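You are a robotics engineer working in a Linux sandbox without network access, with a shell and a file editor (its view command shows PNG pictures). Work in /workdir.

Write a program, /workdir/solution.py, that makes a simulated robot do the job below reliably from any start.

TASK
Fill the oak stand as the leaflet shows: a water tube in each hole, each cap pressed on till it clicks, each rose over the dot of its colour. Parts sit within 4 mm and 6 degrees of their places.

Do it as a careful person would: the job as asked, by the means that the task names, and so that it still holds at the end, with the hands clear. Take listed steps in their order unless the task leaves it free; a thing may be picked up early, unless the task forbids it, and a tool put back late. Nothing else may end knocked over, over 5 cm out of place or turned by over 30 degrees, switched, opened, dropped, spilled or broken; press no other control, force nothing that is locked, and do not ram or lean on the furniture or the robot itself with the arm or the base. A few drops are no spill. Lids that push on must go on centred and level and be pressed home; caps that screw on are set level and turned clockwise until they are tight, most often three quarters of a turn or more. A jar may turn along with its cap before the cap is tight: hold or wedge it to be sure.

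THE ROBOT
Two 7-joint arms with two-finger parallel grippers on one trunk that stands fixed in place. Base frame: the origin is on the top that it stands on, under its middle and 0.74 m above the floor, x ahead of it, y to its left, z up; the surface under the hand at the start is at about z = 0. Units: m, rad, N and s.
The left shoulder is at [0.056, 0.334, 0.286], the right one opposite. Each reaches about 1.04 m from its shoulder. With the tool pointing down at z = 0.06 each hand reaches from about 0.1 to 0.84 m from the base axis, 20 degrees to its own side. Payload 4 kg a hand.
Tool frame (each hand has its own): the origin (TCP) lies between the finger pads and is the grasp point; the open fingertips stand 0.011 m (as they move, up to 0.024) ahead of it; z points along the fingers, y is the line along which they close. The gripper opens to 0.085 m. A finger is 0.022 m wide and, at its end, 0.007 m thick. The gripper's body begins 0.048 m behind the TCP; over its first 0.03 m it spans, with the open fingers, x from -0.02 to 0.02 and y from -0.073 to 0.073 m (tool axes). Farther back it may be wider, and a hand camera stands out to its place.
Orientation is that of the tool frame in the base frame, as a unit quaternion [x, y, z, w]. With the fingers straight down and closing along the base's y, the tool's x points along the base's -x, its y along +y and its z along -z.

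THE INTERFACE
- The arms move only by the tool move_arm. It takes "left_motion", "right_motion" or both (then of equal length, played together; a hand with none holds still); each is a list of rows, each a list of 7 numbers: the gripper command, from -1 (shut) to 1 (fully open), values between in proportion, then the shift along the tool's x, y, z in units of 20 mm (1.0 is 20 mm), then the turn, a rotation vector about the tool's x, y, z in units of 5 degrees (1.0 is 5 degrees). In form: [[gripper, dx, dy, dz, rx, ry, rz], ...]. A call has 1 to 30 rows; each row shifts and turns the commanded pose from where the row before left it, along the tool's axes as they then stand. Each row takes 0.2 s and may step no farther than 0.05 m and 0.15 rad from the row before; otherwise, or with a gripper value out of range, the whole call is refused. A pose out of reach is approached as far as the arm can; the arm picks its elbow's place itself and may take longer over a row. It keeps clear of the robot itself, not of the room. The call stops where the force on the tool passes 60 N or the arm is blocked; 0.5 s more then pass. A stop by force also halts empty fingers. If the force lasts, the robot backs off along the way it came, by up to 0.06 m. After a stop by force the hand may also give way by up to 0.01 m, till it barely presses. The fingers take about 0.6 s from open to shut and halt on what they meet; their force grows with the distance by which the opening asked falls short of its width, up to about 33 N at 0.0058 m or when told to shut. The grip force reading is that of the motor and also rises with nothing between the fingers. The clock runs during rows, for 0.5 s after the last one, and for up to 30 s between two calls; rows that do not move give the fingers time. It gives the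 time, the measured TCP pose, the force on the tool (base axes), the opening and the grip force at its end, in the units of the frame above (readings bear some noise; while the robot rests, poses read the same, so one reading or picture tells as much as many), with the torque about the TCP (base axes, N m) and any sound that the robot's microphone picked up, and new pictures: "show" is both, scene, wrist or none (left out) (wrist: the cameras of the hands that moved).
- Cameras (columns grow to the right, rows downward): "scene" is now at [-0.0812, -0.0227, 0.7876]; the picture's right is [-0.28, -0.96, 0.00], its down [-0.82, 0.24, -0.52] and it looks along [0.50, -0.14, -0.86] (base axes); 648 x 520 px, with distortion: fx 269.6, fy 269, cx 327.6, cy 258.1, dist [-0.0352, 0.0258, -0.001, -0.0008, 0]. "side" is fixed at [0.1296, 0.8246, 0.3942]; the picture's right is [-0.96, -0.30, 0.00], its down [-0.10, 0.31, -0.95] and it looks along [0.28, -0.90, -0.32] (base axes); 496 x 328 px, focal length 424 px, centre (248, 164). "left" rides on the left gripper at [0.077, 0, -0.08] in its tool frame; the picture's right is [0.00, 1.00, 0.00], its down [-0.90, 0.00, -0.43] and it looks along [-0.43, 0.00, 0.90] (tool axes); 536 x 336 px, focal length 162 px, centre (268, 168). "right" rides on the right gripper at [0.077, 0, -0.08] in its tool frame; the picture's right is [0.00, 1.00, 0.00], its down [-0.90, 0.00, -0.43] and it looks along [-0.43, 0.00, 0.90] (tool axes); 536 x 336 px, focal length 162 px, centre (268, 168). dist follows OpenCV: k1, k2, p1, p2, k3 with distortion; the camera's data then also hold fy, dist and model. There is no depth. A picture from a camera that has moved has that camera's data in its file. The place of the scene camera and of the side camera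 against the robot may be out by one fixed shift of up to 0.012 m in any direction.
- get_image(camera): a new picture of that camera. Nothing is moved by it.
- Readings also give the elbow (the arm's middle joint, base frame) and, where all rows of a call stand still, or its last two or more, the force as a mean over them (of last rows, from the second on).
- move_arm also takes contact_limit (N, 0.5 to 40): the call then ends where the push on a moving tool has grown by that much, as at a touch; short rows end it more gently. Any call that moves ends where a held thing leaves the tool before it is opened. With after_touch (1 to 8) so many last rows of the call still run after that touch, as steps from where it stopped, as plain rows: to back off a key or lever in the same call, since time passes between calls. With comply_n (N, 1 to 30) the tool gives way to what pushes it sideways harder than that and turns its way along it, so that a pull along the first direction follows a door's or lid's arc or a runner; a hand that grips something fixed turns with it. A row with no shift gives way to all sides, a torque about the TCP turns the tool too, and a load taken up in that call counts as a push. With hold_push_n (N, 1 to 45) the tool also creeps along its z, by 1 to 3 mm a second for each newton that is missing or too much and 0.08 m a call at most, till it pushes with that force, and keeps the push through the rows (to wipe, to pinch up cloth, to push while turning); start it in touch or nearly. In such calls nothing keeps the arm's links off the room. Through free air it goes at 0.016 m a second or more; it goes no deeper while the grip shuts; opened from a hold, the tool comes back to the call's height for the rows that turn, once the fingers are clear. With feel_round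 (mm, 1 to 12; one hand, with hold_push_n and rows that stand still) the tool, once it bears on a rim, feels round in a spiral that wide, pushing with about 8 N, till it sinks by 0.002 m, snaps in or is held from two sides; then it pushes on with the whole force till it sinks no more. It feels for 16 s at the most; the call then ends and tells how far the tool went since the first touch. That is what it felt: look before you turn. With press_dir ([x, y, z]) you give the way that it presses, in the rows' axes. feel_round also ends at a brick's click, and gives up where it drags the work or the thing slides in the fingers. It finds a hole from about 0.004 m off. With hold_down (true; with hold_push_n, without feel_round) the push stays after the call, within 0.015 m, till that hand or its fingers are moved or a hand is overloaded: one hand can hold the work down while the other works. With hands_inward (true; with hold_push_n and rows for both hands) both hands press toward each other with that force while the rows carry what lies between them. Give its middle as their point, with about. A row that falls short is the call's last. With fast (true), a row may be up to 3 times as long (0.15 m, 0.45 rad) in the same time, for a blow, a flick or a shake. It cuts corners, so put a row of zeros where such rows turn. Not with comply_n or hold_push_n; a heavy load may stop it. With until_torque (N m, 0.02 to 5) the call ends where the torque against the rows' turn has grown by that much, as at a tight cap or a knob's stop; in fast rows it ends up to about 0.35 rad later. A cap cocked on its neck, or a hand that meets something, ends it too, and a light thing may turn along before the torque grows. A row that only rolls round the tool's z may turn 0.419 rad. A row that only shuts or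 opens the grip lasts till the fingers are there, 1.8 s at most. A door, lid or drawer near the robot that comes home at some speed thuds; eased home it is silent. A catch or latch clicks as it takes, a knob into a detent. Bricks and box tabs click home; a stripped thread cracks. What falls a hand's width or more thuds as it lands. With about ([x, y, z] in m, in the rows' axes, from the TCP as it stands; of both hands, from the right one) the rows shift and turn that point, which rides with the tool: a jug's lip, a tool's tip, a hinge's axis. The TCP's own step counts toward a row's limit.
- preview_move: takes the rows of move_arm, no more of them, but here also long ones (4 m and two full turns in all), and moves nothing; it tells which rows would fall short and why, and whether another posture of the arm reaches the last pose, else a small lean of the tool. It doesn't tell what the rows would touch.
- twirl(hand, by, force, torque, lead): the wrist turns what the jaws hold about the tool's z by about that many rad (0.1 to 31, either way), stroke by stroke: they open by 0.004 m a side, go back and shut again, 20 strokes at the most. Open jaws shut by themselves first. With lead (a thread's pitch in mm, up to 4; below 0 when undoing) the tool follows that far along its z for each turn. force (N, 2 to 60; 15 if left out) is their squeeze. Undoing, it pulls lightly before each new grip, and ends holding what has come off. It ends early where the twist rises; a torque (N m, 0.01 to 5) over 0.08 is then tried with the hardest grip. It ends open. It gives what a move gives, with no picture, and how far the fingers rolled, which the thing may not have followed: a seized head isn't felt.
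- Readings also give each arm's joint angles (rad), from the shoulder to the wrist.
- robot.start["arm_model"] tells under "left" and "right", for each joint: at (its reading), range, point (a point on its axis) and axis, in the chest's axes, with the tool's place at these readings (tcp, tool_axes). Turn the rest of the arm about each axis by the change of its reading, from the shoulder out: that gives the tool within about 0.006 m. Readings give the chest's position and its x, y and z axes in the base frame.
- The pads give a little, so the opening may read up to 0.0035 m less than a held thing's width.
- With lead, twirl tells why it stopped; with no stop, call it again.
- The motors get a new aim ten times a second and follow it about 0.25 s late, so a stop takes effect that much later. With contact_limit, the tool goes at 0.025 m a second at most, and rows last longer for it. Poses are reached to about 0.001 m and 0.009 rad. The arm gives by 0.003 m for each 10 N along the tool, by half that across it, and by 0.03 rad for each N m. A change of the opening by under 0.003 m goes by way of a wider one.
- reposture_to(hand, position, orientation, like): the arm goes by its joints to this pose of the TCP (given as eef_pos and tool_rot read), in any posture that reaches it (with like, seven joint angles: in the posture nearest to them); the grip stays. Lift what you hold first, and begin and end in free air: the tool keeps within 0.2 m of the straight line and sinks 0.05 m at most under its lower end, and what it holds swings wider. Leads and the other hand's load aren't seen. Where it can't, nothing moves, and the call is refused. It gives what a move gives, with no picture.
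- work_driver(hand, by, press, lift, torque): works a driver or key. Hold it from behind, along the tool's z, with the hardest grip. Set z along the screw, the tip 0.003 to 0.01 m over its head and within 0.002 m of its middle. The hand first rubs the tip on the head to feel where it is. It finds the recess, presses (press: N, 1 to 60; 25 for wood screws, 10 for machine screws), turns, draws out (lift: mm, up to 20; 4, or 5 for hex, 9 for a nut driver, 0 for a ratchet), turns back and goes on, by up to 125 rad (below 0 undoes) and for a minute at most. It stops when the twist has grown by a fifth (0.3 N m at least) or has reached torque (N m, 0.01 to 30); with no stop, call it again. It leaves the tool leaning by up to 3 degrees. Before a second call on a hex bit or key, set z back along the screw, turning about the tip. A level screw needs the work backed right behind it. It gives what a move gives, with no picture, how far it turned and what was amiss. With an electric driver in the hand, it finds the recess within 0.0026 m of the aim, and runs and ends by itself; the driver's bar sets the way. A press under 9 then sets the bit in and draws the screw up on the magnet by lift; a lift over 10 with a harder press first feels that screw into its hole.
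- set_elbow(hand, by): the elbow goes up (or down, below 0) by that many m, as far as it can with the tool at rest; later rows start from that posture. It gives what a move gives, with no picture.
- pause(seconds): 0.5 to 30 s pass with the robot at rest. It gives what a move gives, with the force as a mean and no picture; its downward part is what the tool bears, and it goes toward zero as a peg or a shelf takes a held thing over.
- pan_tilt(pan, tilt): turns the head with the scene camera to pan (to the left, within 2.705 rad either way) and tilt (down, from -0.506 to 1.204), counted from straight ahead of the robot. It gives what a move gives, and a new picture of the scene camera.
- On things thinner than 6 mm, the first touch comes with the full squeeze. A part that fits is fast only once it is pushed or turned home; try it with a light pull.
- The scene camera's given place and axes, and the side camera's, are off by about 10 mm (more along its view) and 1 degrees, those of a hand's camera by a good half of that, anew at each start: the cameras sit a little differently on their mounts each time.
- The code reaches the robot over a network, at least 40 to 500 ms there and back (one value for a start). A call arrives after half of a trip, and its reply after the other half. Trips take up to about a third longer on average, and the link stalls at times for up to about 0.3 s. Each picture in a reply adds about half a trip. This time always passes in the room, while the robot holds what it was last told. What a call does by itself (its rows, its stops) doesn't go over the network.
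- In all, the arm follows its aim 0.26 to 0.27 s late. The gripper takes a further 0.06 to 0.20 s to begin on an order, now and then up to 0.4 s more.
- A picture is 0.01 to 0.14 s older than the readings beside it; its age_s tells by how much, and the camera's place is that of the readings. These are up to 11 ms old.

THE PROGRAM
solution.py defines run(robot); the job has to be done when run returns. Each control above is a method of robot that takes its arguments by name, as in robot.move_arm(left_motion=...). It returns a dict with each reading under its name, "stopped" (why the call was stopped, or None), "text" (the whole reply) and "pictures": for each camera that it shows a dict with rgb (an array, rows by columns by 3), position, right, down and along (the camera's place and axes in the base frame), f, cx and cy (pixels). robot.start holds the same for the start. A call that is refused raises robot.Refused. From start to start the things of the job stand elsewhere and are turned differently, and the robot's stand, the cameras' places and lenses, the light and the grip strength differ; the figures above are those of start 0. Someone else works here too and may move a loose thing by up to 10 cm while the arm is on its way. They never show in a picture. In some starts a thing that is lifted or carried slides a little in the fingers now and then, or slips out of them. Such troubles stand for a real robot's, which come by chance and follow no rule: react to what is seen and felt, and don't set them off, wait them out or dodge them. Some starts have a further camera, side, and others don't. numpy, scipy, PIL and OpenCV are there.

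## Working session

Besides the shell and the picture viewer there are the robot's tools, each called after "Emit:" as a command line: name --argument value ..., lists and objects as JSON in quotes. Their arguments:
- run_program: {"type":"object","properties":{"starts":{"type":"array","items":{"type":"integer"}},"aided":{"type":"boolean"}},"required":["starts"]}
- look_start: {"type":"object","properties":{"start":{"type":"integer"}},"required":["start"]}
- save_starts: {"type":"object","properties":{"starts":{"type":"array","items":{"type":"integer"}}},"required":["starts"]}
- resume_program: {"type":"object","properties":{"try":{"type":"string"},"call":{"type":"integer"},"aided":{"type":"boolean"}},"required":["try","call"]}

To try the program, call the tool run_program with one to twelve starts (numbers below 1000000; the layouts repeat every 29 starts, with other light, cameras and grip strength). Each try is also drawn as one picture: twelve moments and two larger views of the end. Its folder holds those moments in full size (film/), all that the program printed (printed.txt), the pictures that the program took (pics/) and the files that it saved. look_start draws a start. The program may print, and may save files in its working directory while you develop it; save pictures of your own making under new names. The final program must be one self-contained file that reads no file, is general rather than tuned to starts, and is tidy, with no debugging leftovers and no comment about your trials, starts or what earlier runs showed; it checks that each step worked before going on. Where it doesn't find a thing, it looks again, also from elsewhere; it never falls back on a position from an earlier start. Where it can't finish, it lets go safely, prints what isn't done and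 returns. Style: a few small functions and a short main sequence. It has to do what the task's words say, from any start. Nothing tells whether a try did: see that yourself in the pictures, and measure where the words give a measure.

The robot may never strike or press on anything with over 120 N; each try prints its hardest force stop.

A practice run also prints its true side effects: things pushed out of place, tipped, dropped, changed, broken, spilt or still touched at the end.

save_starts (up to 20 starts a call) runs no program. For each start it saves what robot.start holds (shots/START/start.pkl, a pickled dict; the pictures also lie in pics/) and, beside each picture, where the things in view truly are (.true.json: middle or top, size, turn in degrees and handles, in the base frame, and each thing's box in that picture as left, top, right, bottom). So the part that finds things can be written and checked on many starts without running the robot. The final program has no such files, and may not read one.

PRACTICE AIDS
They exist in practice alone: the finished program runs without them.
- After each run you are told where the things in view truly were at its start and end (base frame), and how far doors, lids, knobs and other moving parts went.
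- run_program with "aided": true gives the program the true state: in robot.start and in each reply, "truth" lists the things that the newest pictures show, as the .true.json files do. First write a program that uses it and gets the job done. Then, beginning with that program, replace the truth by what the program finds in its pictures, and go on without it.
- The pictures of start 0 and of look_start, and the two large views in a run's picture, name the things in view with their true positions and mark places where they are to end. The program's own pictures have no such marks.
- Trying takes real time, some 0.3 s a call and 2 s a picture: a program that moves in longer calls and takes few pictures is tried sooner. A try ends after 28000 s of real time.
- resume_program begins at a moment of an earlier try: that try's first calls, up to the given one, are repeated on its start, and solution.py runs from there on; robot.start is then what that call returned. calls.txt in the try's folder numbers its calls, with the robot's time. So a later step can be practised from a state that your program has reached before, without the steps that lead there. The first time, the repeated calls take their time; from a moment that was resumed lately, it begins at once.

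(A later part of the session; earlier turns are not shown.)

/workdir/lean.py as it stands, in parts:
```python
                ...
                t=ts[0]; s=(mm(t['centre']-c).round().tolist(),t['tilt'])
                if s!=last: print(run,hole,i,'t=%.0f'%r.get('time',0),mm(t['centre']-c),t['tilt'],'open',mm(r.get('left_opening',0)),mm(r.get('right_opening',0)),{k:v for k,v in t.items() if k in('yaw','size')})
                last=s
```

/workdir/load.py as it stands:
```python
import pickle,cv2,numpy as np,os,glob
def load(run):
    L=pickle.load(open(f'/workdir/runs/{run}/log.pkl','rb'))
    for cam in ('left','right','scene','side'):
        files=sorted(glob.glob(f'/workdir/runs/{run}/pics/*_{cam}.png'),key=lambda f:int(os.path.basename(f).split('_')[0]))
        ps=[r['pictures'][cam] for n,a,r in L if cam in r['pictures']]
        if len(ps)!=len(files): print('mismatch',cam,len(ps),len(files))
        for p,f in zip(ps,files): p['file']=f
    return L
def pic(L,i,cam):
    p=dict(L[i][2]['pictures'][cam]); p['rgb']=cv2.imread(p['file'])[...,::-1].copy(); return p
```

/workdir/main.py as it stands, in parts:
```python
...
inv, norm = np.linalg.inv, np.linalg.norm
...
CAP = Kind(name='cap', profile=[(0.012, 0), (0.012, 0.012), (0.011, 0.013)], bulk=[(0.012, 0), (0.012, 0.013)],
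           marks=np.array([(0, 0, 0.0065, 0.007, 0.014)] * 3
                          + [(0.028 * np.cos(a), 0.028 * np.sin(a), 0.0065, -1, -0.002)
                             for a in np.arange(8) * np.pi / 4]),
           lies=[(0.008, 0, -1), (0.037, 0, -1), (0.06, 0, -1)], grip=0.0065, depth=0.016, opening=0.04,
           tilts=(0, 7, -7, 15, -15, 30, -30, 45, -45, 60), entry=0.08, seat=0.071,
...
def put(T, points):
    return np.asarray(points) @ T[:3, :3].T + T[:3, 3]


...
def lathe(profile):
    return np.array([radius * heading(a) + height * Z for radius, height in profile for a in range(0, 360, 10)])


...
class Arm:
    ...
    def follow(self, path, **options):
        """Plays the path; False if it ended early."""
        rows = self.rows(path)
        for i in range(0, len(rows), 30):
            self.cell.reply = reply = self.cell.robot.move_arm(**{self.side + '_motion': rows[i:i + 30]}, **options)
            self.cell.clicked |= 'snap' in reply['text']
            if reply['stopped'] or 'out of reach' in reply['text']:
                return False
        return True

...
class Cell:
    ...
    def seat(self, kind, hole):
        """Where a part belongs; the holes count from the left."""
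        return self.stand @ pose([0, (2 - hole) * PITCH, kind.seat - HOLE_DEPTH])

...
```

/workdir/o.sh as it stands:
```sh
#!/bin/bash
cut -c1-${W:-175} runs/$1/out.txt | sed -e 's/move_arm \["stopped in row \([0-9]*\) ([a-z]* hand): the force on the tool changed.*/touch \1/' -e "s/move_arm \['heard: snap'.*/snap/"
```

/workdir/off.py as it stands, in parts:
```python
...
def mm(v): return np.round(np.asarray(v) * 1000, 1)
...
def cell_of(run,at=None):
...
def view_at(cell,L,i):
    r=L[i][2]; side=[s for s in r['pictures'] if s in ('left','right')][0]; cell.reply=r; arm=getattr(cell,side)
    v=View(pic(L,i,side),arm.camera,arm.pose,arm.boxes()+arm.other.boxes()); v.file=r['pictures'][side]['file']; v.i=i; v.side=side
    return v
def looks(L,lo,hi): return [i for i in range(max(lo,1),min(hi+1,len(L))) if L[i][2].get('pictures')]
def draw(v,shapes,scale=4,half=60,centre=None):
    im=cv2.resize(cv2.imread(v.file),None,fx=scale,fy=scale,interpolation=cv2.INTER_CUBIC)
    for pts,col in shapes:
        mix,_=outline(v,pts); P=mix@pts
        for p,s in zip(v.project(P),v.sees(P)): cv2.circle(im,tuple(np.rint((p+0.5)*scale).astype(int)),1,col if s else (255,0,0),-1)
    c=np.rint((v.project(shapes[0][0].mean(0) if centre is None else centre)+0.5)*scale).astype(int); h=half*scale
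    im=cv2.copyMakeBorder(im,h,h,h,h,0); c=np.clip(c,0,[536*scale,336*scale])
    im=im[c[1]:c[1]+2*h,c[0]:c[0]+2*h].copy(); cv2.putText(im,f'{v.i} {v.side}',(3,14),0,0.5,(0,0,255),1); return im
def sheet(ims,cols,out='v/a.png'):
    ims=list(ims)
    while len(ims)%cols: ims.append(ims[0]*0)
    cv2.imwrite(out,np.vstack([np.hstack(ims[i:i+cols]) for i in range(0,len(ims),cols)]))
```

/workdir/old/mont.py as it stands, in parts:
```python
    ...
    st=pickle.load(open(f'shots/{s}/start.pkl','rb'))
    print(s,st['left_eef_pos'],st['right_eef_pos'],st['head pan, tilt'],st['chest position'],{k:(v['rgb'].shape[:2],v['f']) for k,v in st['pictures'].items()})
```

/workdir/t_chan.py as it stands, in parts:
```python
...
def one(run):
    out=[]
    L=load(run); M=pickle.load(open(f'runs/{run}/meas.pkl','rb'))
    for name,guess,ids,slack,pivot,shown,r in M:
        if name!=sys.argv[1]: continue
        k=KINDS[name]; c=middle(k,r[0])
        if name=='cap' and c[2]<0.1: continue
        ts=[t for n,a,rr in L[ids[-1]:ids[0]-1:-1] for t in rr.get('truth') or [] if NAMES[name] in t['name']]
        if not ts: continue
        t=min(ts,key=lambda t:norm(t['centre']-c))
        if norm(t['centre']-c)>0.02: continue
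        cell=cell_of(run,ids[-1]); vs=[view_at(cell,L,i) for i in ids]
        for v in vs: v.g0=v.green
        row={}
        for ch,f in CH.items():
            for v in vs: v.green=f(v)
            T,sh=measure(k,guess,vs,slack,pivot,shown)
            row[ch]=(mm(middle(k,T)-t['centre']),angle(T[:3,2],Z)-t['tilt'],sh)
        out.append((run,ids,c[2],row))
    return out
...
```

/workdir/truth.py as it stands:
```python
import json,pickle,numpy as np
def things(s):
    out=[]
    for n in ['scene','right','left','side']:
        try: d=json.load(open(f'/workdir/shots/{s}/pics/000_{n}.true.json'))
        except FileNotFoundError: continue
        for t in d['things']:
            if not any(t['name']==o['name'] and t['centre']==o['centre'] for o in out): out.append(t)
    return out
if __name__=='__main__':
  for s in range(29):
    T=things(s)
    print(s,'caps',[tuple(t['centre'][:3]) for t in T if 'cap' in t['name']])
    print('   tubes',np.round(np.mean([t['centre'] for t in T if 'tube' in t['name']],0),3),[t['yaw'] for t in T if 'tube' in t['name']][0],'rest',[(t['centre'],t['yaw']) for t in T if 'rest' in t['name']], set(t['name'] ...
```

```bash
cd /workdir; python3 - <<'E'
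import pickle,numpy as np
np.set_printoptions(precision=2,suppress=True,linewidth=220)
res=pickle.load(open('chan_cap.pkl','rb'))
for run,ids,z,row in res:
    if any(abs(row[c][1])>4 or row[c][2].min()<0.5 or np.linalg.norm(row[c][0][:2])>1.5 for c in ('green','r30','lin')):
        print(run,ids,' | '.join(f"{row[c][0]} {row[c][1]:5.1f} {row[c][2]}" for c in ('green','r30','lin')))
E
```

```text
031_start9 [240, 241] [-0.3 -0.7 -0.1]   4.6 [0.9  0.48] | [-0.2 -0.5 -0. ]   6.4 [1.   0.59] | [-0.3 -0.7  0.7]   0.4 [1.   0.55]
031_start9 [244, 245] [-0.4 -0.3  0.3]   2.0 [0.88 0.49] | [-0.5 -0.1  1. ]   2.3 [1.   0.58] | [-0.2 -0.1  0.6]   1.3 [1.  0.5]
031_start9 [301, 302] [-0.4  0.1  0.5]   4.9 [0.63 0.96] | [-0.4  0.   0.5]   4.5 [0.98 1.  ] | [-0.3  0.   0.5]   3.6 [0.98 0.98]
036_start16 [243, 244] [-0.3 -0.7  1.2]   2.7 [0.93 0.77] | [ 0.1 -0.6  0.2]   5.3 [1.   0.63] | [ 0.3 -0.5  0.3]   4.5 [1.   0.75]
036_start21 [233, 234] [-0.7 -0.3  1.3]   4.0 [0.89 0.82] | [-0.7 -0.3  1.4]   4.2 [0.97 0.89] | [-0.6 -0.2  1.3]   2.3 [0.96 0.71]
036_start21 [264, 265] [-0.4 -0.3  1. ]   0.7 [1.   0.56] | [-0.1 -0.3  0.3]   5.1 [0.92 0.47] | [-0.2 -0.2  0.9]   0.1 [0.91 0.79]
036_start8 [240, 241] [-0.7 -0.5  0.7]   6.0 [0.59 0.98] | [-0.5 -0.5  0.9]   5.2 [1.   0.94] | [-0.4 -0.1  1. ]   4.1 [0.91 0.92]
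036_start8 [243, 244] [ 0.3 -0.1  0.4]  -4.9 [0.6  0.96] | [ 0.8 -0.2  0.1]  -1.5 [1.   0.82] | [0.7 0.1 0.2]  -0.8 [0.87 0.92]
036_start8 [296, 297] [ 0.  -0.1  0.8]  -1.5 [0.69 0.71] | [ 0.6 -0.1 -0.8]   8.2 [0.94 0.78] | [0.3 0.2 0.4]   0.5 [0.91 0.77]
036_start8 [358, 359] [-1.   1.5  0.3]   1.8 [0.75 0.77] | [-1.9  1.9 -0.1]   0.4 [0.56 0.88] | [-0.6  1.3  0.4]   1.2 [0.9  0.81]
037_start2 [423, 424] [-0.4  0.2  0.9]   0.8 [0.93 0.7 ] | [0.1 0.1 0.2]   8.5 [1.   0.45] | [0.1 0.3 0.3]   5.9 [1.   0.76]
037_start2 [433, 434] [-0.5 -0.3  0.7]   4.5 [0.97 0.89] | [-0.6  0.2  0.7]   1.5 [1.   0.76] | [-0.4  0.2  0.4]   0.9 [1.   0.71]
037_start2 [462, 463] [-0.8  0.2  0.9]   1.1 [1.   0.73] | [-1.1  0.2  1.4]   3.2 [1.   0.49] | [-0.3  0.3  0.1]   5.8 [1.   0.78]
037_start2 [471, 472] [ 0.3 -0.1  0.4]  -0.9 [1.   0.48] | [ 0.1 -0.1  0.7]   0.4 [1.   0.58] | [ 0.4 -0.1  0.5]  -0.2 [1.   0.61]
037_start2 [540, 541] [-0.5  0.3  1.6]   2.2 [1.   0.75] | [-0.5  0.2  0.8]  10.2 [0.85 0.6 ] | [-0.4  0.5  1.4]   1.9 [0.98 0.81]
037_start2 [635, 636] [-0.7 -0.1  1.1]   2.1 [1.   0.79] | [-0.3 -0.2  0.5]   7.8 [1.   0.53] | [-0.5 -0.1  1. ]   2.8 [1.   0.78]
037_start2 [748, 749] [-1.7 -0.2  4.3] -83.9 [0.75 0.49] | [-0.6 -0.2  3.3] -82.0 [0.74 0.55] | [ 0.8 -1.6  2.3] -73.9 [0.65 0.77]
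037_start2 [752, 753] [ 1.8  1.2 -0.2] -65.5 [0.61 0.67] | [ 1.8  0.7 -0.3] -71.0 [0.64 0.81] | [ 2.4 -0.2  0.4] -85.4 [0.68 0.59]
037_start2 [755, 756] [ 4.5  0.2 -0.6] -59.0 [0.67 0.4 ] | [ 1.7 -0.  -0.5] -81.8 [0.53 0.62] | [ 3.7  0.  -0.5] -67.2 [0.66 0.49]
037_start2 [760, 761] [ 4.1  0.4 -1.2] -76.8 [0.52 0.42] | [ 5.2 -0.8 -2.1] -75.2 [0.68 0.43] | [ 4.2  0.  -1.1] -77.1 [0.58 0.51]
037_start2 [763, 764] [ 2.7 -0.7 -1.4] -71.5 [0.69 0.44] | [ 2.5 -0.3 -1.5] -71.1 [0.75 0.41] | [ 3.6 -0.2 -2.4] -70.6 [0.65 0.55]
037_start2 [766, 767] [ 2.3 -1.5 -0.7] -71.0 [0.66 0.5 ] | [ 2.9 -0.8 -1.7] -65.7 [0.69 0.52] | [ 3.  -1.2 -1.2] -67.8 [0.71 0.56]
037_start2 [775, 776] [-0.  -1.8  2.5] -42.3 [0.48 0.81] | [-0.4 -1.4  2.3] -43.7 [0.65 0.81] | [ 0.1 -1.7  2.6] -43.7 [0.58 0.83]
037_start2 [778, 779] [ 1.5 -2.4  2. ] -79.8 [0.6  0.43] | [ 0.8 -2.2  1.7] -80.7 [0.75 0.43] | [-0.6 -1.2  2.2] -94.0 [0.5  0.53]
037_start2 [781, 782] [ 0.9 -2.5  0.9] -108.9 [0.6  0.21] | [ 0.5 -1.5  0.7] -109.7 [0.64 0.31] | [ 0.7 -1.3  0.8] -99.4 [0.63 0.3 ]
037_start2 [785, 786] [-0.1 -2.6  1.2] -110.7 [0.4  0.53] | [-3.7 -1.5  2.5] -109.3 [0.7  0.29] | [-4.6 -1.5  3.2] -104.8 [0.65 0.22]
037_start2 [926, 927] [ 0.1 -0.2  1.5]   1.5 [0.92 0.65] | [-0.2 -0.   1.9]   4.0 [1.   0.56] | [0.4 0.1 0.9]   2.4 [0.96 0.79]
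037_start9 [369, 370] [-0.8  0.1  0.8]   3.7 [0.91 0.76] | [-0.3  0.2  0.1]   4.5 [0.97 0.73] | [-0.5  0.4  0.8]   0.4 [1.   0.68]
037_start9 [372, 373] [-0.9 -1.   0.6]   1.1 [0.88 0.86] | [-0.8 -1.   0.5]   4.1 [0.97 0.8 ] | [-0.7 -0.8  0.7]   1.6 [1.   0.94]
037_start9 [375, 376] [-0.2 -0.4  0.9]  -0.7 [0.94 0.77] | [ 0.1 -0.3  0.5]   4.7 [0.97 0.82] | [ 0.1 -0.2  0.8]   0.6 [1.   0.73]
037_start9 [428, 429] [-0.1 -1.1 -0.1]   1.9 [0.81 0.72] | [ 0.3 -1.  -0.5]   5.0 [0.98 0.67] | [ 0.3 -0.9 -0.1]   0.7 [0.97 0.71]
037_start9 [603, 604] [-0.3 -0.6  0.3]  -0.1 [0.83 0.76] | [ 0.1 -0.5 -0.3]   4.5 [0.93 0.75] | [-0.2 -0.4  0.3]   0.6 [0.94 0.75]
037_start9 [1013, 1014] [ 0.5 -0.2 -2.5]  -9.0 [0.66 0.39] | [ 0.2 -0.2  1.1]  -3.8 [0.87 0.38] | [ 0.5  0.1 -3.6] -11.1 [0.86 0.26]
037_start9 [1017, 1018] [-1.  -1.4  2.2] -12.2 [0.75 0.53] | [-0.6 -0.8  2.5]  13.8 [0.95 0.53] | [-0.8 -1.3  2. ]   0.8 [0.85 0.52]
037_start9 [1028, 1029] [-4.9 -2.2 -3.2] -18.3 [0.44 0.58] | [ 0.7 -0.2  1.3] -23.7 [0.79 0.54] | [ 0.2 -0.4  1. ] -27.2 [0.69 0.65]
037_start9 [1031, 1032] [ 0.4  1.6 -5.6] -38.3 [0.51 0.53] | [ 0.3 -0.2  0.8] -52.5 [0.76 0.38] | [-5.6 -2.  -0.7] -37.9 [0.19 0.74]
037_start9 [1034, 1035] [-0.2 -1.1  0.2] -29.1 [0.5  0.57] | [ 0.3 -1.1 -0.6] -36.4 [0.73 0.47] | [ 0.  -1.  -0.3] -37.9 [0.63 0.5 ]
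037_start9 [1037, 1038] [-2.8 -0.8 -1. ] -31.1 [0.48 0.57] | [ 0.2  0.  -1. ] -35.0 [0.85 0.48] | [ 0.2 -0.2  1.1] -27.8 [0.66 0.58]
037_start9 [1042, 1043] [-0.8 -1.4  1.1] -35.6 [0.42 0.54] | [-0.1 -0.9  1.5] -38.1 [0.84 0.34] | [-0.  -1.   1.1] -37.9 [0.61 0.45]
037_start9 [1045, 1046] [-0.4 -1.4  0.7] -36.4 [0.45 0.37] | [ 0.3 -1.3  0.3] -34.6 [0.87 0.43] | [-0.  -1.3  0.3] -37.4 [0.66 0.4 ]
037_start9 [1056, 1057] [-0.9 -0.9  0.5] -36.7 [0.58 0.36] | [-0.2 -0.3  0.8] -32.6 [0.86 0.4 ] | [-0.4 -0.8  0.4] -34.8 [0.71 0.32]
038_start26 [247, 248] [-0.2 -0.   1.4]   3.2 [0.82 0.74] | [-0.2 -0.1  1.6]   3.4 [1.   0.66] | [0.5 0.3 0.4]   4.9 [1.  0.8]
038_start26 [250, 251] [-0.6 -0.4  1. ]  -1.6 [0.88 0.61] | [ 0.  -0.5 -0.4]   6.5 [1.   0.64] | [ 0.1 -0.2 -0.2]   3.7 [1.   0.88]
038_start26 [338, 339] [-0.  -0.8  1.3]  -2.4 [0.48 0.99] | [ 0.3 -2.1  1.2]   5.4 [0.51 0.79] | [-0.4 -0.2  1.1]  -1.6 [0.84 0.98]
038_start26 [342, 343] [ 0.3 -0.4  1.4]  -1.3 [0.51 0.91] | [ 0.2 -0.5  1.9]   2.2 [0.45 0.79] | [-0.3 -0.1  1.2]   1.2 [0.79 0.79]
038_start26 [372, 373] [ 0.6 -0.1  1.6]   8.1 [0.75 0.63] | [ 0.4 -0.   1.8]   6.8 [0.92 0.62] | [1.  0.2 0.1]   3.4 [0.81 0.9 ]
038_start3 [240, 241] [0.4 0.5 1. ]   1.7 [0.89 0.84] | [0.6 0.2 0.4]   7.6 [0.88 0.65] | [0.6 0.6 1.1]   1.1 [0.91 0.75]
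038_start3 [243, 244] [-0.3 -0.1  0.2]   0.8 [0.92 0.96] | [-0.1 -0.4 -0.3]   5.6 [0.86 0.75] | [-0.  -0.1  0.3]   0.3 [0.91 0.87]
038_start3 [299, 300] [0.7 0.4 0.9]   3.4 [1.   0.85] | [0.6 0.4 1.1]   4.2 [0.92 0.74] | [1.  0.4 0. ]   3.7 [0.91 0.82]
038_start3 [325, 326] [-0.2 -0.3  0.6]   3.8 [1.   0.63] | [ 0.7 -0.4 -0.5]   5.9 [0.97 0.69] | [ 0.3 -0.2  0.1]   0.1 [0.88 0.79]
038_start3 [353, 354] [-0.6  0.8  1.5]   4.0 [0.84 0.62] | [-0.8  0.9  1.8]   5.9 [0.91 0.71] | [-0.2  0.5  1.1]   0.9 [0.94 0.68]
038_start8 [307, 308] [-0.  -0.8  0.2]   4.2 [0.67 0.96] | [-0.2 -0.5  0.2]   5.2 [1.   0.85] | [ 0.1 -0.5  0.2]   3.3 [0.96 0.91]
038_start8 [310, 311] [ 0.3 -0.2  0.2]  -5.6 [0.87 0.84] | [0.2 0.  0.2]  -5.9 [0.97 0.8 ] | [ 0.7  0.1 -0.2]  -1.1 [0.91 0.88]
038_start9 [243, 244] [-0.1 -0.2  0.3]   2.1 [0.96 0.54] | [ 0.3 -0.1 -0.5]   6.6 [1.   0.62] | [ 0.3 -0.1  0.1]   1.5 [1.   0.74]
038_start9 [271, 272] [ 0.  -0.5  0.3]   0.6 [0.87 0.68] | [ 0.4 -0.2 -0.3]   6.1 [0.98 0.5 ] | [ 0.3 -0.2  0.3]   0.1 [0.98 0.67]
038_start9 [303, 304] [-0.4  0.2 -0. ]   0.1 [0.46 0.98] | [ 0.3 -0.8 -1.4]   9.1 [0.94 0.72] | [ 0.3 -0.1  0.2]  -1.5 [0.74 0.97]
039_start4 [714, 715] [-0.   0.4  0.1]   1.5 [0.98 0.85] | [ 0.1  0.3 -0.5]   6.2 [1.  0.7] | [0.1 0.5 0.1]   1.5 [1.   0.82]
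041_start20 [813, 814] [-0.1  0.1  1. ]   1.9 [1.   0.32] | [0.1 0.1 0.4]   7.7 [1.   0.49] | [-0.1  0.3  1.2]   0.5 [1.   0.47]
041_start20 [817, 818] [-0.2  0.1  1.3]   2.3 [1.   0.63] | [-0.7  0.5  1.7]   5.5 [1.   0.73] | [-0.3  0.5  1.5]   4.9 [1.   0.65]
041_start20 [900, 901] [0.1 0.1 0.1]  -0.1 [0.31 0.89] | [0.7 0.4 0. ]   3.3 [0.81 1.  ] | [0.8 0.3 0. ]   2.9 [0.8  0.92]
041_start20 [904, 905] [-0.2 -0.3  0.8]   0.5 [0.37 0.96] | [0.6 0.2 0.9]   2.7 [0.82 1.  ] | [0.6 0.2 0.8]   2.4 [0.71 1.  ]
041_start20 [908, 909] [-0.1  0.5  0.8]   2.6 [0.21 0.85] | [0.8 0.4 0.3]   2.6 [0.8  0.91] | [0.8 0.3 0.4]   2.1 [0.72 0.88]
041_start20 [912, 913] [-1.9  1.1  0.1]   2.4 [0.27 1.  ] | [0.5 0.4 0.9]   1.5 [0.79 0.93] | [0.6 0.4 0.9]   1.2 [0.77 0.96]
041_start20 [916, 917] [-0.8  1.5  1.9]  12.8 [0.4  0.74] | [0.7 0.2 0.5]   2.6 [0.8  0.89] | [0.7 0.2 0.5]   1.7 [0.78 0.74]
041_start20 [919, 920] [-1.8  2.4  0. ]  -0.2 [0.23 0.89] | [0.5 0.6 1. ]  -2.1 [0.74 0.85] | [0.5 0.4 1. ]  -1.7 [0.69 0.89]
041_start20 [922, 923] [-1.5  0.9  0.8]   0.8 [0.41 0.84] | [ 0.1 -0.1  1. ]   0.7 [0.8  0.89] | [ 0.1 -0.2  0.9]   0.4 [0.72 0.91]
041_start20 [983, 984] [-0.3 -0.3  2.1]  -0.9 [0.42 0.85] | [-0.   0.   1.8]   1.8 [0.82 0.85] | [-0.  -0.1  1.8]  -0.3 [0.85 0.91]
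041_start20 [987, 988] [-1.1 -0.5  1.6]   1.4 [0.29 0.97] | [-0.  -0.3  1.9]   1.4 [0.83 0.97] | [ 0.  -0.3  1.8]  -0.6 [0.79 1.  ]
041_start20 [991, 992] [-0.1 -1.4  2. ]  -1.0 [0.24 0.83] | [-0.1 -0.1  1.2]  -0.5 [0.84 0.88] | [-0.1 -0.   1.1]  -0.3 [0.8  0.96]
041_start20 [995, 996] [-0.7 -0.5  0.8]  -1.9 [0.24 0.89] | [0.1 0.1 0.9]  -1.4 [0.82 1.  ] | [0.2 0.  0.9]  -1.8 [0.82 0.93]
041_start20 [999, 1000] [-0.6  0.5  1.8]   4.9 [0.32 0.8 ] | [-0.2 -0.1  1.5]   3.5 [0.82 0.88] | [-0.1 -0.1  1.3]   1.0 [0.82 0.8 ]
041_start20 [1002, 1003] [-7.4  5.7 -3.2]   6.3 [0.31 1.  ] | [0.8 0.1 1. ]   1.7 [0.75 0.86] | [0.7 0.1 0.9]  -0.5 [0.64 0.78]
041_start20 [1005, 1006] [-12.2   8.5  -4.1]  -3.1 [0.23 1.  ] | [-0.2  0.1  0.8]   6.7 [0.83 0.91] | [-0.1  0.1  1. ]   7.2 [0.84 0.87]
```

```bash
cd /workdir; sed -i "s/^CH=.*/CH={'green':lambda v:v.g0,'l04':lambda v:v.g0-0.04*v.light,'l08':lambda v:v.g0-0.08*v.light,'l12':lambda v:v.g0-0.12*v.light,'l18':lambda v:v.g0-0.18*v.light}/; s/        if name=='cap' and c\[2\]<0.1: continue/        if c[2]<0.1: continue/; s/        if norm(t\['centre'\]-c)>0.02: continue/        if norm(t['centre']-c)>0.02 or abs(t['tilt']-angle(r[0][:3,2],Z))>15: continue/" t_chan.py; for k in cap tube rose; do echo $k; OMP_NUM_THREADS=1 python3 t_chan.py $k; done
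```

```text
cap
green 105 xy err pct [ 0.54  1.24  2.15 14.87] z [-0.19  0.7   1.99] ang [ 1.59  4.54  7.9  12.85] share [0.21 0.24 0.34 0.53 0.64]
l04 105 xy err pct [0.45 1.02 1.37 2.27] z [-0.1  0.7  1.7] ang [ 1.23  3.64  5.54 11.67] share [0.36 0.41 0.56 0.66 0.79]
l08 105 xy err pct [0.45 0.92 1.13 1.53] z [-0.19  0.6   1.49] ang [ 1.25  3.62  5.67 11.1 ] share [0.26 0.52 0.65 0.72 0.8 ]
l12 105 xy err pct [0.45 0.91 1.06 1.3 ] z [-0.1   0.6   1.49] ang [ 1.28  3.29  5.47 11.5 ] share [0.42 0.5  0.63 0.73 0.8 ]
l18 105 xy err pct [0.5  0.89 1.02 1.3 ] z [-0.1   0.6   1.59] ang [1.35 4.27 6.14 7.36] share [0.39 0.46 0.62 0.7  0.79]
tube
green 95 xy err pct [ 0.92  1.95  2.66 15.63] z [-1.72 -0.4   1.97] ang [ 0.85  2.27  3.23 30.16] share [0.12 0.37 0.43 0.49 0.64]
l04 95 xy err pct [0.89 1.86 2.66 3.14] z [-1.9  -0.4   1.05] ang [0.86 2.43 3.49 4.15] share [0.31 0.39 0.42 0.51 0.66]
l08 95 xy err pct [0.92 2.06 2.76 3.14] z [-1.92 -0.3   1.15] ang [0.85 2.59 3.69 4.21] share [0.33 0.38 0.42 0.49 0.65]
l12 95 xy err pct [0.85 1.94 2.88 3.45] z [-1.65 -0.2   1.32] ang [0.83 2.19 3.43 4.31] share [0.29 0.38 0.43 0.49 0.67]
l18 95 xy err pct [0.85 2.08 3.16 3.62] z [-1.94 -0.1   1.4 ] ang [0.78 2.25 2.93 4.59] share [0.22 0.36 0.41 0.5  0.73]
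rose
green 42 xy err pct [1.4  4.92 5.28 5.3 ] z [-0.78  0.1   1.62] ang [0.35 0.62 0.81 1.35] share [0.41 0.45 0.5  0.59 0.71]
l04 42 xy err pct [1.29 4.88 5.2  5.22] z [-0.78  0.05  1.18] ang [0.35 0.7  0.83 1.22] share [0.48 0.49 0.52 0.69 0.87]
l08 42 xy err pct [1.29 4.82 5.18 5.22] z [-0.88  0.1   0.7 ] ang [0.42 0.61 0.73 0.8 ] share [0.5  0.53 0.58 0.7  0.92]
l12 42 xy err pct [1.29 4.86 5.1  5.22] z [-0.91  0.1   0.68] ang [0.41 0.69 0.78 0.82] share [0.56 0.57 0.59 0.67 0.94]
l18 42 xy err pct [1.28 4.86 5.   5.13] z [-0.93  0.1   0.68] ang [0.36 0.7  0.85 1.31] share [0.6  0.62 0.64 0.71 0.92]
```

```bash
cd /workdir; python3 - <<'E'
from off import *
run='041_start20'; L=load(run)
ims=[]
for i in looks(L,1007,1016):
    cell=cell_of(run,i); v=view_at(cell,L,i); print(i,v.side,[(t['name'],mm(t['centre']),t['tilt']) for t in L[i][2]['truth'] if 'cap' in t['name']])
    ims.append(draw(v,[(put(cell.seat(CAP,3),lathe(CAP.profile)),(0,0,255))],4,90))
sheet(ims,2)
for i in range(1007,1035):
    n,a,r=L[i]
    if n=='move_arm': print(i,list(a)[0],len(list(a.values())[0]),{k:v for k,v in a.items() if 'motion' not in k},mm(r['left_eef_pos']),mm(r['right_eef_pos']),r['left_opening'],r['left_force'],r['right_force'])
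E
```

```text
1013 left [('pierced cap', array([ 228., -134.,    7.]), 0), ('pierced cap', array([ 330., -211.,    7.]), 180), ('pierced cap', array([ 166., -108.,   90.]), 0), ('pierced cap', array([166., -36.,  90.]), 0), ('pierced cap', array([ 166., -179.,   90.]), 0)]
1014 right [('pierced cap', array([ 228., -134.,    7.]), 0), ('pierced cap', array([ 330., -211.,    7.]), 180), ('pierced cap', array([ 166., -108.,   90.]), 0), ('pierced cap', array([166., -36.,  90.]), 0), ('pierced cap', array([ 166., -179.,   90.]), 0)]
1007 left_motion 3 {} [ 186.2 -259.1  130. ] [ 206.6 -398.   140.3] 0.0223 [0.6, 0.5, 0.8] [0.8, 0.1, 0.2]
1008 left_motion 1 {} [ 186.7 -260.5  130.3] [ 206.6 -398.   140.3] 0.0223 [0.5, 0.0, -0.8] [0.1, 0.7, -0.2]
1009 left_motion 5 {'contact_limit': 3} [ 186.4 -259.6  119.4] [ 206.6 -398.   140.3] 0.0223 [-0.8, -0.2, 0.0] [0.3, 0.4, 0.1]
1010 left_motion 1 {} [ 187.7 -260.3  119.4] [ 206.6 -398.   140.3] 0.0223 [0.1, -0.5, 0.6] [0.5, -0.7, 0.3]
1011 left_motion 2 {} [ 187.7 -260.3  119.3] [ 206.6 -398.   140.3] 0.0482 [0.3, -0.8, -0.3] [-0.6, 0.0, -0.1]
1012 left_motion 3 {} [ 185.8 -260.9  169.2] [ 206.6 -398.   140.3] 0.0482 [0.5, 0.0, -0.2] [0.4, 0.4, 0.0]
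1013 left_motion 1 {'show': 'wrist'} [ 186.1 -261.1  169. ] [ 206.6 -398.   140.3] 0.0482 [0.3, -0.1, -0.1] [0.1, 0.0, -0.4]
1014 right_motion 1 {'show': 'wrist'} [ 186.1 -261.1  169.1] [ 206.6 -398.   140.3] 0.0482 [-0.8, -1.1, -0.3] [0.2, 0.2, -0.1]
1016 right_motion 9 {} [ 186.1 -261.   169.1] [ 348.8 -468.9  350.3] 0.0482 [-0.1, 0.6, 0.2] [-0.2, 0.2, -0.4]
1018 left_motion 22 {} [ 166.1 -252.2  135.5] [ 348.7 -469.   350. ] 0.0002 [-0.4, -0.2, 0.3] [-0.6, 0.0, 0.4]
1019 left_motion 9 {'contact_limit': 6} [ 166.1 -252.   115.9] [ 348.8 -468.9  350. ] 0.0002 [-1.2, 0.8, 0.5] [-0.2, -0.4, -0.1]
1020 left_motion 3 {} [ 167.2 -252.3  168.2] [ 348.8 -468.9  350. ] 0.0002 [-0.1, 0.0, -0.2] [0.4, -0.5, 0.3]
1022 left_motion 20 {} [352.1 468.  350.5] [ 348.8 -468.9  350.1] 0.0851 [-0.4, 0.7, -0.1] [0.1, 0.4, -0.2]
1024 left_motion 20 {} [ 161.1 -248.9  133.1] [ 348.7 -469.1  350. ] 0.0 [1.1, 0.4, 0.7] [0.4, 0.0, 0.2]
1025 left_motion 9 {'contact_limit': 15} [ 163.4 -249.5  115.8] [ 348.7 -468.9  350.1] 0.0 [-1.7, 0.4, 11.5] [0.2, 1.1, -0.2]
1026 left_motion 3 {} [ 164.  -248.8  157.2] [ 348.8 -468.9  350. ] 0.0 [-0.5, 0.0, 0.0] [0.0, 0.1, 0.2]
1028 left_motion 20 {} [349.8 470.  351.2] [ 348.8 -468.9  350.1] 0.0853 [0.5, -0.2, 0.5] [1.1, -0.4, -0.9]
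1030 left_motion 20 {} [ 165.  -251.2  136.9] [ 348.7 -469.1  350. ] 0.0 [-0.2, -0.8, 0.8] [-0.6, -0.4, 0.3]
1031 left_motion 9 {'contact_limit': 25} [ 163.8 -253.   115.7] [ 348.7 -468.9  350. ] 0.0 [0.2, -0.1, 6.5] [0.7, -0.9, 0.2]
1032 left_motion 3 {} [ 163.  -252.7  163.6] [ 348.8 -468.9  350. ] 0.0 [-0.2, 0.5, -0.2] [-0.1, 0.0, 0.3]
1034 left_motion 20 {} [348.2 471.7 351.3] [ 348.8 -468.9  350. ] 0.0851 [-0.8, 0.7, -0.2] [0.3, 0.4, -0.5]
```

View /workdir/v/a.png

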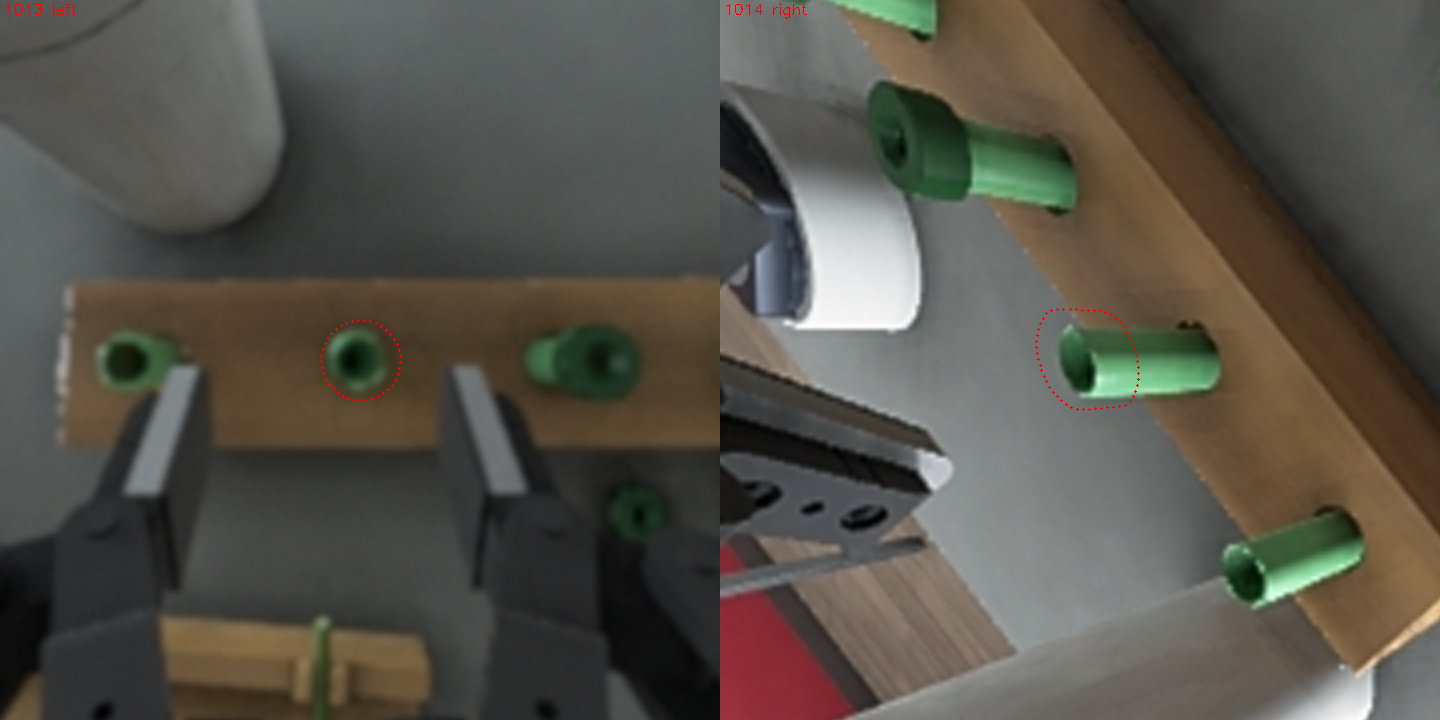

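```bash
cd /workdir; W=150 ./o.sh 041_start12 | grep -E "PICK tube|SETBACK|set_down|RAKE|STOCK|hollow|STAND|carried" | head -70; W=150 ./o.sh 041_start20 | grep -E "PICK tube|SETBACK|set_down|RAKE|STOCK|STAND" | head -50
```

```text
62 STOCK 6 t[270, 272, 45] t[205, 277, 45] t[285, 215, 45] t[225, 232, 45] t[238, 167, 45] r[487, -216, 26]1/0.10 r[459, -364, 26]4/0.05 r[469, -297, 
62 STAND [ 265.  -129.8   52. ] lean 0.0@0 [[0.02, -0.03, 0.02], [0.5, 0.31, -0.81], [0.72, -0.02, -0.7], [0.81, -0.5, -0.31], [0.03, -0.72, 0.69]]
66 PICK tube 0 right (315, 15) [205.  277.5   5. ] lean 0.0@0 t=124
76   carried [269.4  14.9 178.2] cam -180 16.5 36.9 [ 0.1  1.  -1.5  1.7  0.7  1.4  1.4]
97 PICK tube 1 right (0, 0) [270.  272.5   5. ] lean 0.0@0 t=174
107   carried [265.1 -56.  176.3] cam -180 16.5 37.1 [ 0.   0.8 -1.5  2.   0.8  1.2  1.3]
131 PICK tube 2 right (0, 15) [225.  232.5   5. ] lean 0.0@0 t=229
141   carried [ 264.7 -130.2  176.1] cam 180 16.3 36.9 [-0.3  0.9 -1.6  2.   0.7  1.3  1.6]
168 PICK tube 3 left (30, 0) [285. 215.   5.] lean 0.0@0 t=300
178   carried [ 264.1 -200.9  182.4] cam -180 16.3 37.1 [ 0.8  0.9 -0.9  1.2  0.6  1.3  1.5]
198 PICK tube 4 right (0, 15) [237.5 167.5   5. ] lean 0.0@0 t=355
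210 SETBACK dropped on purpose
243 STOCK 6 t[395, 165, 45] r[469, -297, 26]3/0.05 r[485, -216, 26]1/0.11 r[459, -364, 26]4/0.03 r[446, -442, 26]0/0.26 r[434, -511, 26]2/0.14 c[363, 
247 PICK tube 4 left (30, 0) [395. 165.   5.] lean 0.0@0 t=459
251 SETBACK the tube is not where it was seen
271 STOCK 6 t[356, 9, 8]L r[446, -442, 26]0/0.32 r[434, -511, 26]2/0.15 r[459, -364, 26]4/0.04 r[485, -216, 26]1/0.10 r[469, -297, 26]3/0.05 c[333, 11
276   hollow 1.27
280 PICK tube 4 right (10, 90) [394.   -1.9   8.5] lean 90.0@164 t=537
288 SETBACK the tube did not get to the stand
293   set_down [410.1 -48.1  11.3] lean 90.2@167
325 STOCK 6 t[373, -42, 8]L r[485, -216, 26]1/0.09 r[459, -364, 26]4/0.04 r[471, -297, 26]3/0.04 r[432, -511, 26]2/0.13 r[446, -442, 26]0/0.28 c[358, 
328   hollow 1.38
331   hollow 6.43
333 PICK tube 4 right (0, 90) [412.  -50.2   8.5] lean 90.0@168 t=649
341 SETBACK the tube did not get to the stand
346   set_down [410.2 -17.8  11.4] lean 88.9@167
378 STOCK 6 t[503, -223, 45] r[472, -296, 26]3/0.03 r[459, -364, 26]4/0.05 r[485, -216, 26]1/0.11 r[434, -511, 26]2/0.16 r[446, -442, 26]0/0.27 c[385,
382 PICK tube 4 left (90, 15) [ 502.5 -222.5    5. ] lean 0.0@0 t=752
383 SETBACK the tube is not where it was seen
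413 STOCK 6 t[376, -8, 8]L r[449, -439, 26]0/0.30 r[459, -364, 26]4/0.06 r[434, -511, 26]2/0.11 r[485, -216, 26]1/0.12 r[471, -297, 26]3/0.05 c[410, 4
418   hollow 1.38
421   hollow 2.33
424 PICK tube 4 right (10, 90) [414.  -19.4   8.5] lean 90.0@164 t=849
432 SETBACK the tube did not get to the stand
437   set_down [407.5 -49.2  11.6] lean 89.1@167
469 STOCK 6 t[368, -37, 8]L r[485, -216, 26]1/0.10 r[459, -364, 26]4/0.05 r[471, -297, 26]3/0.04 r[432, -511, 26]2/0.16 r[446, -442, 26]0/0.29 c[358, 
472   hollow 1.33
475   hollow 4.75
480 PICK tube 4 left (350, 90) [406.  -51.1   8.5] lean 90.0@160 t=972
488 SETBACK the tube did not get to the stand
493   set_down [410.3 -50.1  11.7] lean 88.6@167
523 STOCK 6 t[369, -42, 8]L r[472, -296, 26]3/0.02 r[480, -213, 26]1/0.12 r[459, -364, 26]4/0.06 r[446, -442, 26]0/0.28 r[437, -511, 26]2/0.10 c[385, 
526   hollow 5.35
529   hollow 1.32
531 PICK tube 4 right (175, 90) [407.9 -52.7   8.5] lean 90.0@164 t=1077
539 SETBACK the tube did not get to the stand
544   set_down [407.1 -48.6  11.9] lean 88.7@168
576 STOCK 6 t[373, -38, 8]L r[447, -439, 26]0/0.30 r[462, -366, 26]4/0.09 r[434, -511, 26]2/0.12 r[487, -216, 26]1/0.09 r[471, -297, 26]3/0.06 c[358, 
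579   hollow 1.29
582   hollow 6.88
588 PICK tube 4 left (350, 90) [411.5 -49.4   8.5] lean 90.0@164 t=1204
596 SETBACK the tube did not get to the stand
601   set_down [409.7 -49.1  10.6] lean 89.5@167
632 STOCK 6 t[368, -42, 8]L r[485, -216, 26]1/0.09 r[462, -364, 26]4/0.03 r[469, -297, 26]3/0.07 r[434, -511, 26]2/0.11 r[446, -442, 26]0/0.31 c[360, 
635   hollow 1.24
638   hollow 5.89
640 PICK tube 4 right (0, 90) [407.  -50.2   8.5] lean 90.0@168 t=1314
648 SETBACK the tube did not get to the stand
653   set_down [410.  -48.3  12.3] lean 88.1@167
685 STOCK 6 t[377, -38, 8]L r[471, -297, 26]3/0.05 r[482, -216, 26]1/0.11 r[459, -364, 26]4/0.04 r[434, -511, 26]2/0.14 r[446, -442, 26]0/0.25 c[385, 
688   hollow 1.59
692   hollow 1.37
692 SETBACK there is no room at the tube
697 RAKE [414.2 -51.3   8.5] lean 90.0@160 err [ 19.6 -12.6  -3.5] true tilt 90
730 STOCK 6 t[358, -23, 8]L r[446, -442, 26]0/0.30 r[459, -364, 26]4/0.03 r[434, -511, 26]2/0.11 r[485, -216, 26]1/0.13 r[469, -297, 26]3/0.05 c[358, 
733   hollow 1.43
737 PICK tube 4 left (350, 90) [396.5 -34.4   8.5] lean 90.0@164 t=1528
745 SETBACK the tube did not get to the stand
750   set_down [409.6 -48.9  12.1] lean 86.6@168
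780 STOCK 6 t[371, -36, 8]L r[487, -216, 26]1/0.10 r[459, -364, 26]4/0.02 r[469, -297, 26]3/0.05 r[434, -511, 26]2/0.14 r[446, -442, 26]0/0.29 c[358, 
62 STOCK 6 t[240, 135, 45] t[268, 187, 45] t[208, 180, 45] t[235, 235, 45] t[180, 222, 45] r[352, -346, 26]3/0.00 r[345, -493, 26]0/0.21 r[357, -265, 
62 STAND [ 165.1 -179.9   52. ] lean 0.0@0 [[-0.0, -0.01, 0.01], [0.47, 0.34, -0.81], [0.73, -0.05, -0.68], [0.81, -0.48, -0.33], [-0.11, -0.65, 0.76]
67 PICK tube 0 right (345, 15) [235. 235.   5.] lean 0.0@0 t=134
96 PICK tube 1 right (315, 15) [180.  222.5   5. ] lean 0.0@0 t=186
125 PICK tube 2 left (15, 15) [267.5 187.5   5. ] lean 0.0@0 t=241
154 PICK tube 3 right (330, 30) [207.5 180.    5. ] lean 0.0@0 t=296
182 PICK tube 4 right (0, 30) [240. 135.   5.] lean 0.0@0 t=342
194 SETBACK dropped on purpose
227 STOCK 6 t[247, -49, 8]L r[357, -265, 26]1/0.09 r[352, -346, 26]3/0.00 r[340, -566, 26]2/0.09 r[342, -493, 26]0/0.23 r[347, -416, 26]4/0.14 c[378, 
236 PICK tube 4 left (180, 90) [287.4 -51.3   8.5] lean 90.0@176 t=462
244 SETBACK the tube did not get to the stand
249   set_down [320.4 -43.2  10.8] lean 89.2@176
280 STOCK 6 t[280, -39, 8]L r[352, -346, 26]3/0.01 r[347, -416, 26]4/0.17 r[342, -493, 26]0/0.21 r[357, -265, 26]1/0.10 r[337, -566, 26]2/0.08 c[225, 
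293 PICK tube 4 right (190, 90) [319.9 -41.3   8.5] lean 90.0@176 t=590
301 SETBACK the tube did not get to the stand
306   set_down [320.7 -43.5  12.8] lean 88.8@175
338 STOCK 6 t[283, -41, 8]L r[347, -346, 26]3/0.01 r[352, -265, 26]1/0.10 r[342, -493, 26]0/0.28 r[337, -566, 26]2/0.08 r[352, -415, 26]4/0.16 c[325, 
349 PICK tube 4 left (180, 90) [242.6 -38.7   8.5] lean 90.0@-4 t=718
357 SETBACK the tube did not get to the stand
362   set_down [240.2  -6.7  10.9] lean 88.0@-5
392 STOCK 6 t[378, 200, 45] r[355, -265, 26]1/0.10 r[352, -346, 26]3/0.01 r[337, -566, 26]2/0.07 r[340, -493, 26]0/0.23 r[342, -415, 26]4/0.13 c[375, 
394 PICK tube 4 right (300, 30) [377.5 200.    5. ] lean 0.0@0 t=812
403 SETBACK the tube did not come up
436 STOCK 6 t[282, -9, 8]L r[352, -346, 26]3/0.01 r[350, -415, 26]4/0.16 r[342, -493, 26]0/0.24 r[357, -265, 26]1/0.10 r[340, -566, 26]2/0.08 c[225, -
443 SETBACK there is no room at the tube
448 RAKE [322.4 -11.3   8.5] lean 90.0@176 err [ 5.5 19.5 -3.5] true tilt 90
480 STOCK 6 t[280, -29, 8]L r[355, -346, 26]3/0.01 r[355, -265, 26]1/0.11 r[352, -415, 26]4/0.13 r[345, -493, 26]0/0.27 r[337, -566, 26]2/0.07 c[230, 
486 SETBACK there is no room at the tube
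491 RAKE [240.1 -26.2   8.5] lean 90.0@-4 err [ 4.  11.  -3.5] true tilt 90
523 STOCK 6 t[278, -41, 8]L r[357, -265, 26]1/0.09 r[355, -346, 26]3/0.00 r[337, -566, 26]2/0.10 r[342, -491, 26]0/0.24 r[345, -416, 26]4/0.12 c[375, 
534 PICK tube 4 left (10, 90) [317.4 -44.2   8.5] lean 90.0@176 t=1146
542 SETBACK the tube did not get to the stand
547   set_down [322.8 -42.4  12.1] lean 88.1@176
577 STOCK 6 t[282, -39, 8]L r[352, -346, 26]3/0.01 r[350, -415, 26]4/0.14 r[345, -493, 26]0/0.22 r[357, -265, 26]1/0.09 r[340, -566, 26]2/0.08 c[225, 
591 PICK tube 4 right (190, 90) [322.4 -41.3   8.5] lean 90.0@176 t=1275
599 SETBACK the tube did not get to the stand
604   set_down [319.2 -13.9  11. ] lean 89.5@176
636 STOCK 6 t[280, -11, 8]L r[350, -346, 26]3/0.00 r[352, -265, 26]1/0.11 r[342, -493, 26]0/0.25 r[352, -415, 26]4/0.13 r[340, -566, 26]2/0.08 c[363, 
642 SETBACK there is no room at the tube
647 RAKE [240.1  -8.7   8.5] lean 90.0@-4 err [ 6.  18.5 -3.5] true tilt 90
679 STOCK 6 t[275, -31, 8]L r[357, -265, 26]1/0.09 r[350, -346, 26]3/0.00 r[337, -566, 26]2/0.08 r[350, -415, 26]4/0.10 r[345, -493, 26]0/0.21 c[378, 
689 PICK tube 4 left (190, 90) [314.9 -33.8   8.5] lean 90.0@176 t=1503
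697 SETBACK the tube did not get to the stand
702   set_down [319.6 -13.7  11.7] lean 88.9@175
733 STOCK 6 t[278, -6, 8]L r[350, -346, 26]3/0.01 r[350, -415, 26]4/0.14 r[342, -493, 26]0/0.23 r[352, -265, 26]1/0.09 r[340, -566, 26]2/0.09 c[225, -
747 PICK tube 4 right (190, -60) [317.4  -9.2   8.5] lean 90.0@176 t=1636
798 STOCK 6 r[350, -415, 26]4/0.16 r[350, -346, 26]3/0.01 r[352, -265, 26]1/0.12 r[342, -493, 26]0/0.23 r[340, -566, 26]2/0.08 c[363, -30, 8] c[375, 7
928 SETBACK the cap did not go in
935   set_down [340.8 -11.    1.5] lean 0.1@172
966 STOCK 6 r[355, -265, 26]1/0.10 r[352, -346, 26]3/0.00 r[340, -566, 26]2/0.09 r[342, -493, 26]0/0.24 r[347, -416, 26]4/0.09 c[338, -15, 8] c[225, -
```

```bash
cd /workdir; cat feas2.py
```

```text
from lay import *
import sys,main
def follow(self,path,**k):
    T=path[-1]; r=dict(self.cell.reply); q=list(r[self.side+'_joint angles']); q[6]=np.radians(wrap(self.last_joint(T)))
    r[self.side+'_eef_pos']=T[:3,3]; r[self.side+'_tool_rot']=Rotation.from_matrix(T[:3,:3]).as_quat(); r[self.side+'_opening']=self.opening; r[self.side+'_joint angles']=q
    self.cell.reply=r; return True
Arm.follow=follow; Arm.can_follow=lambda s,p:True
Arm.park=lambda s: follow(s,[s.home]) if s.go_home() else (NOTE.append('nohome-'+s.side),follow(s,[s.home]))
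main.holding=lambda a,k:True
for s in map(int,sys.argv[1:]) if sys.argv[1:] else range(29):
    cell=cell_for(s); NOTE=[]; cell.attempt=0; cell.loose.sort(key=lambda x:-x[1][1,3])
    for a in cell.arms: follow(a,[a.home])
    for step,kind in enumerate(STEPS):
        items=[x for x in cell.loose if x[0] is kind]
        if kind is ROSE: items.sort(key=lambda x:x[2])
        for hole,it in enumerate(items):
            cell.tried=[]; cell.loose=[x for x in cell.loose if x is not it]; part=it[1]; tag=f'{kind.name}{hole}{np.rint(middle(kind,part)[:2]*1000).astype(int).tolist()}'
            try:
                G=grips(cell,kind,part,hole)
                arm,roll,tilt=approach(cell,kind,part,hole); tag+=f'{arm.side[0]}({roll},{tilt})'
                if G.index((arm,roll,tilt))>3: NOTE.append(tag+f' option {G.index((arm,roll,tilt))}')
                eye=(arm.pose@arm.camera.mount)[:3,3]; el=angle(eye-middle(kind,part),Z)
                if kind is CAP and el>20: NOTE.append(tag+f' oblique {el:.0f}')
                arm.opening=kind.opening; hand=grip_pose(kind,part,roll,tilt)
                if not arm.visit([pose(Z*r)@hand for r in (0.035,0.06)],-0.003): raise Setback('near')
                hold=inv(hand)@part; arm.load=[(kind,hold)]; follow(arm,[pose(Z*0.06)@hand])
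                carry(arm,kind,hole,hold)
                if len(observers(arm,kind,hold,0))<2: NOTE.append(tag+' no observer')
                follow(arm,[pose(Z*(0.05-HOVER-kind.entry+kind.seat))@arm.pose])
            except Setback as e: NOTE.append(f'{tag} !!{e}')
            for a in cell.arms: a.load=[]; a.opening=0.085
            cell.filled[hole]+=1
    print(s,np.rint(cell.stand[:2,3]*1000).astype(int),'; '.join(NOTE),flush=True)
```

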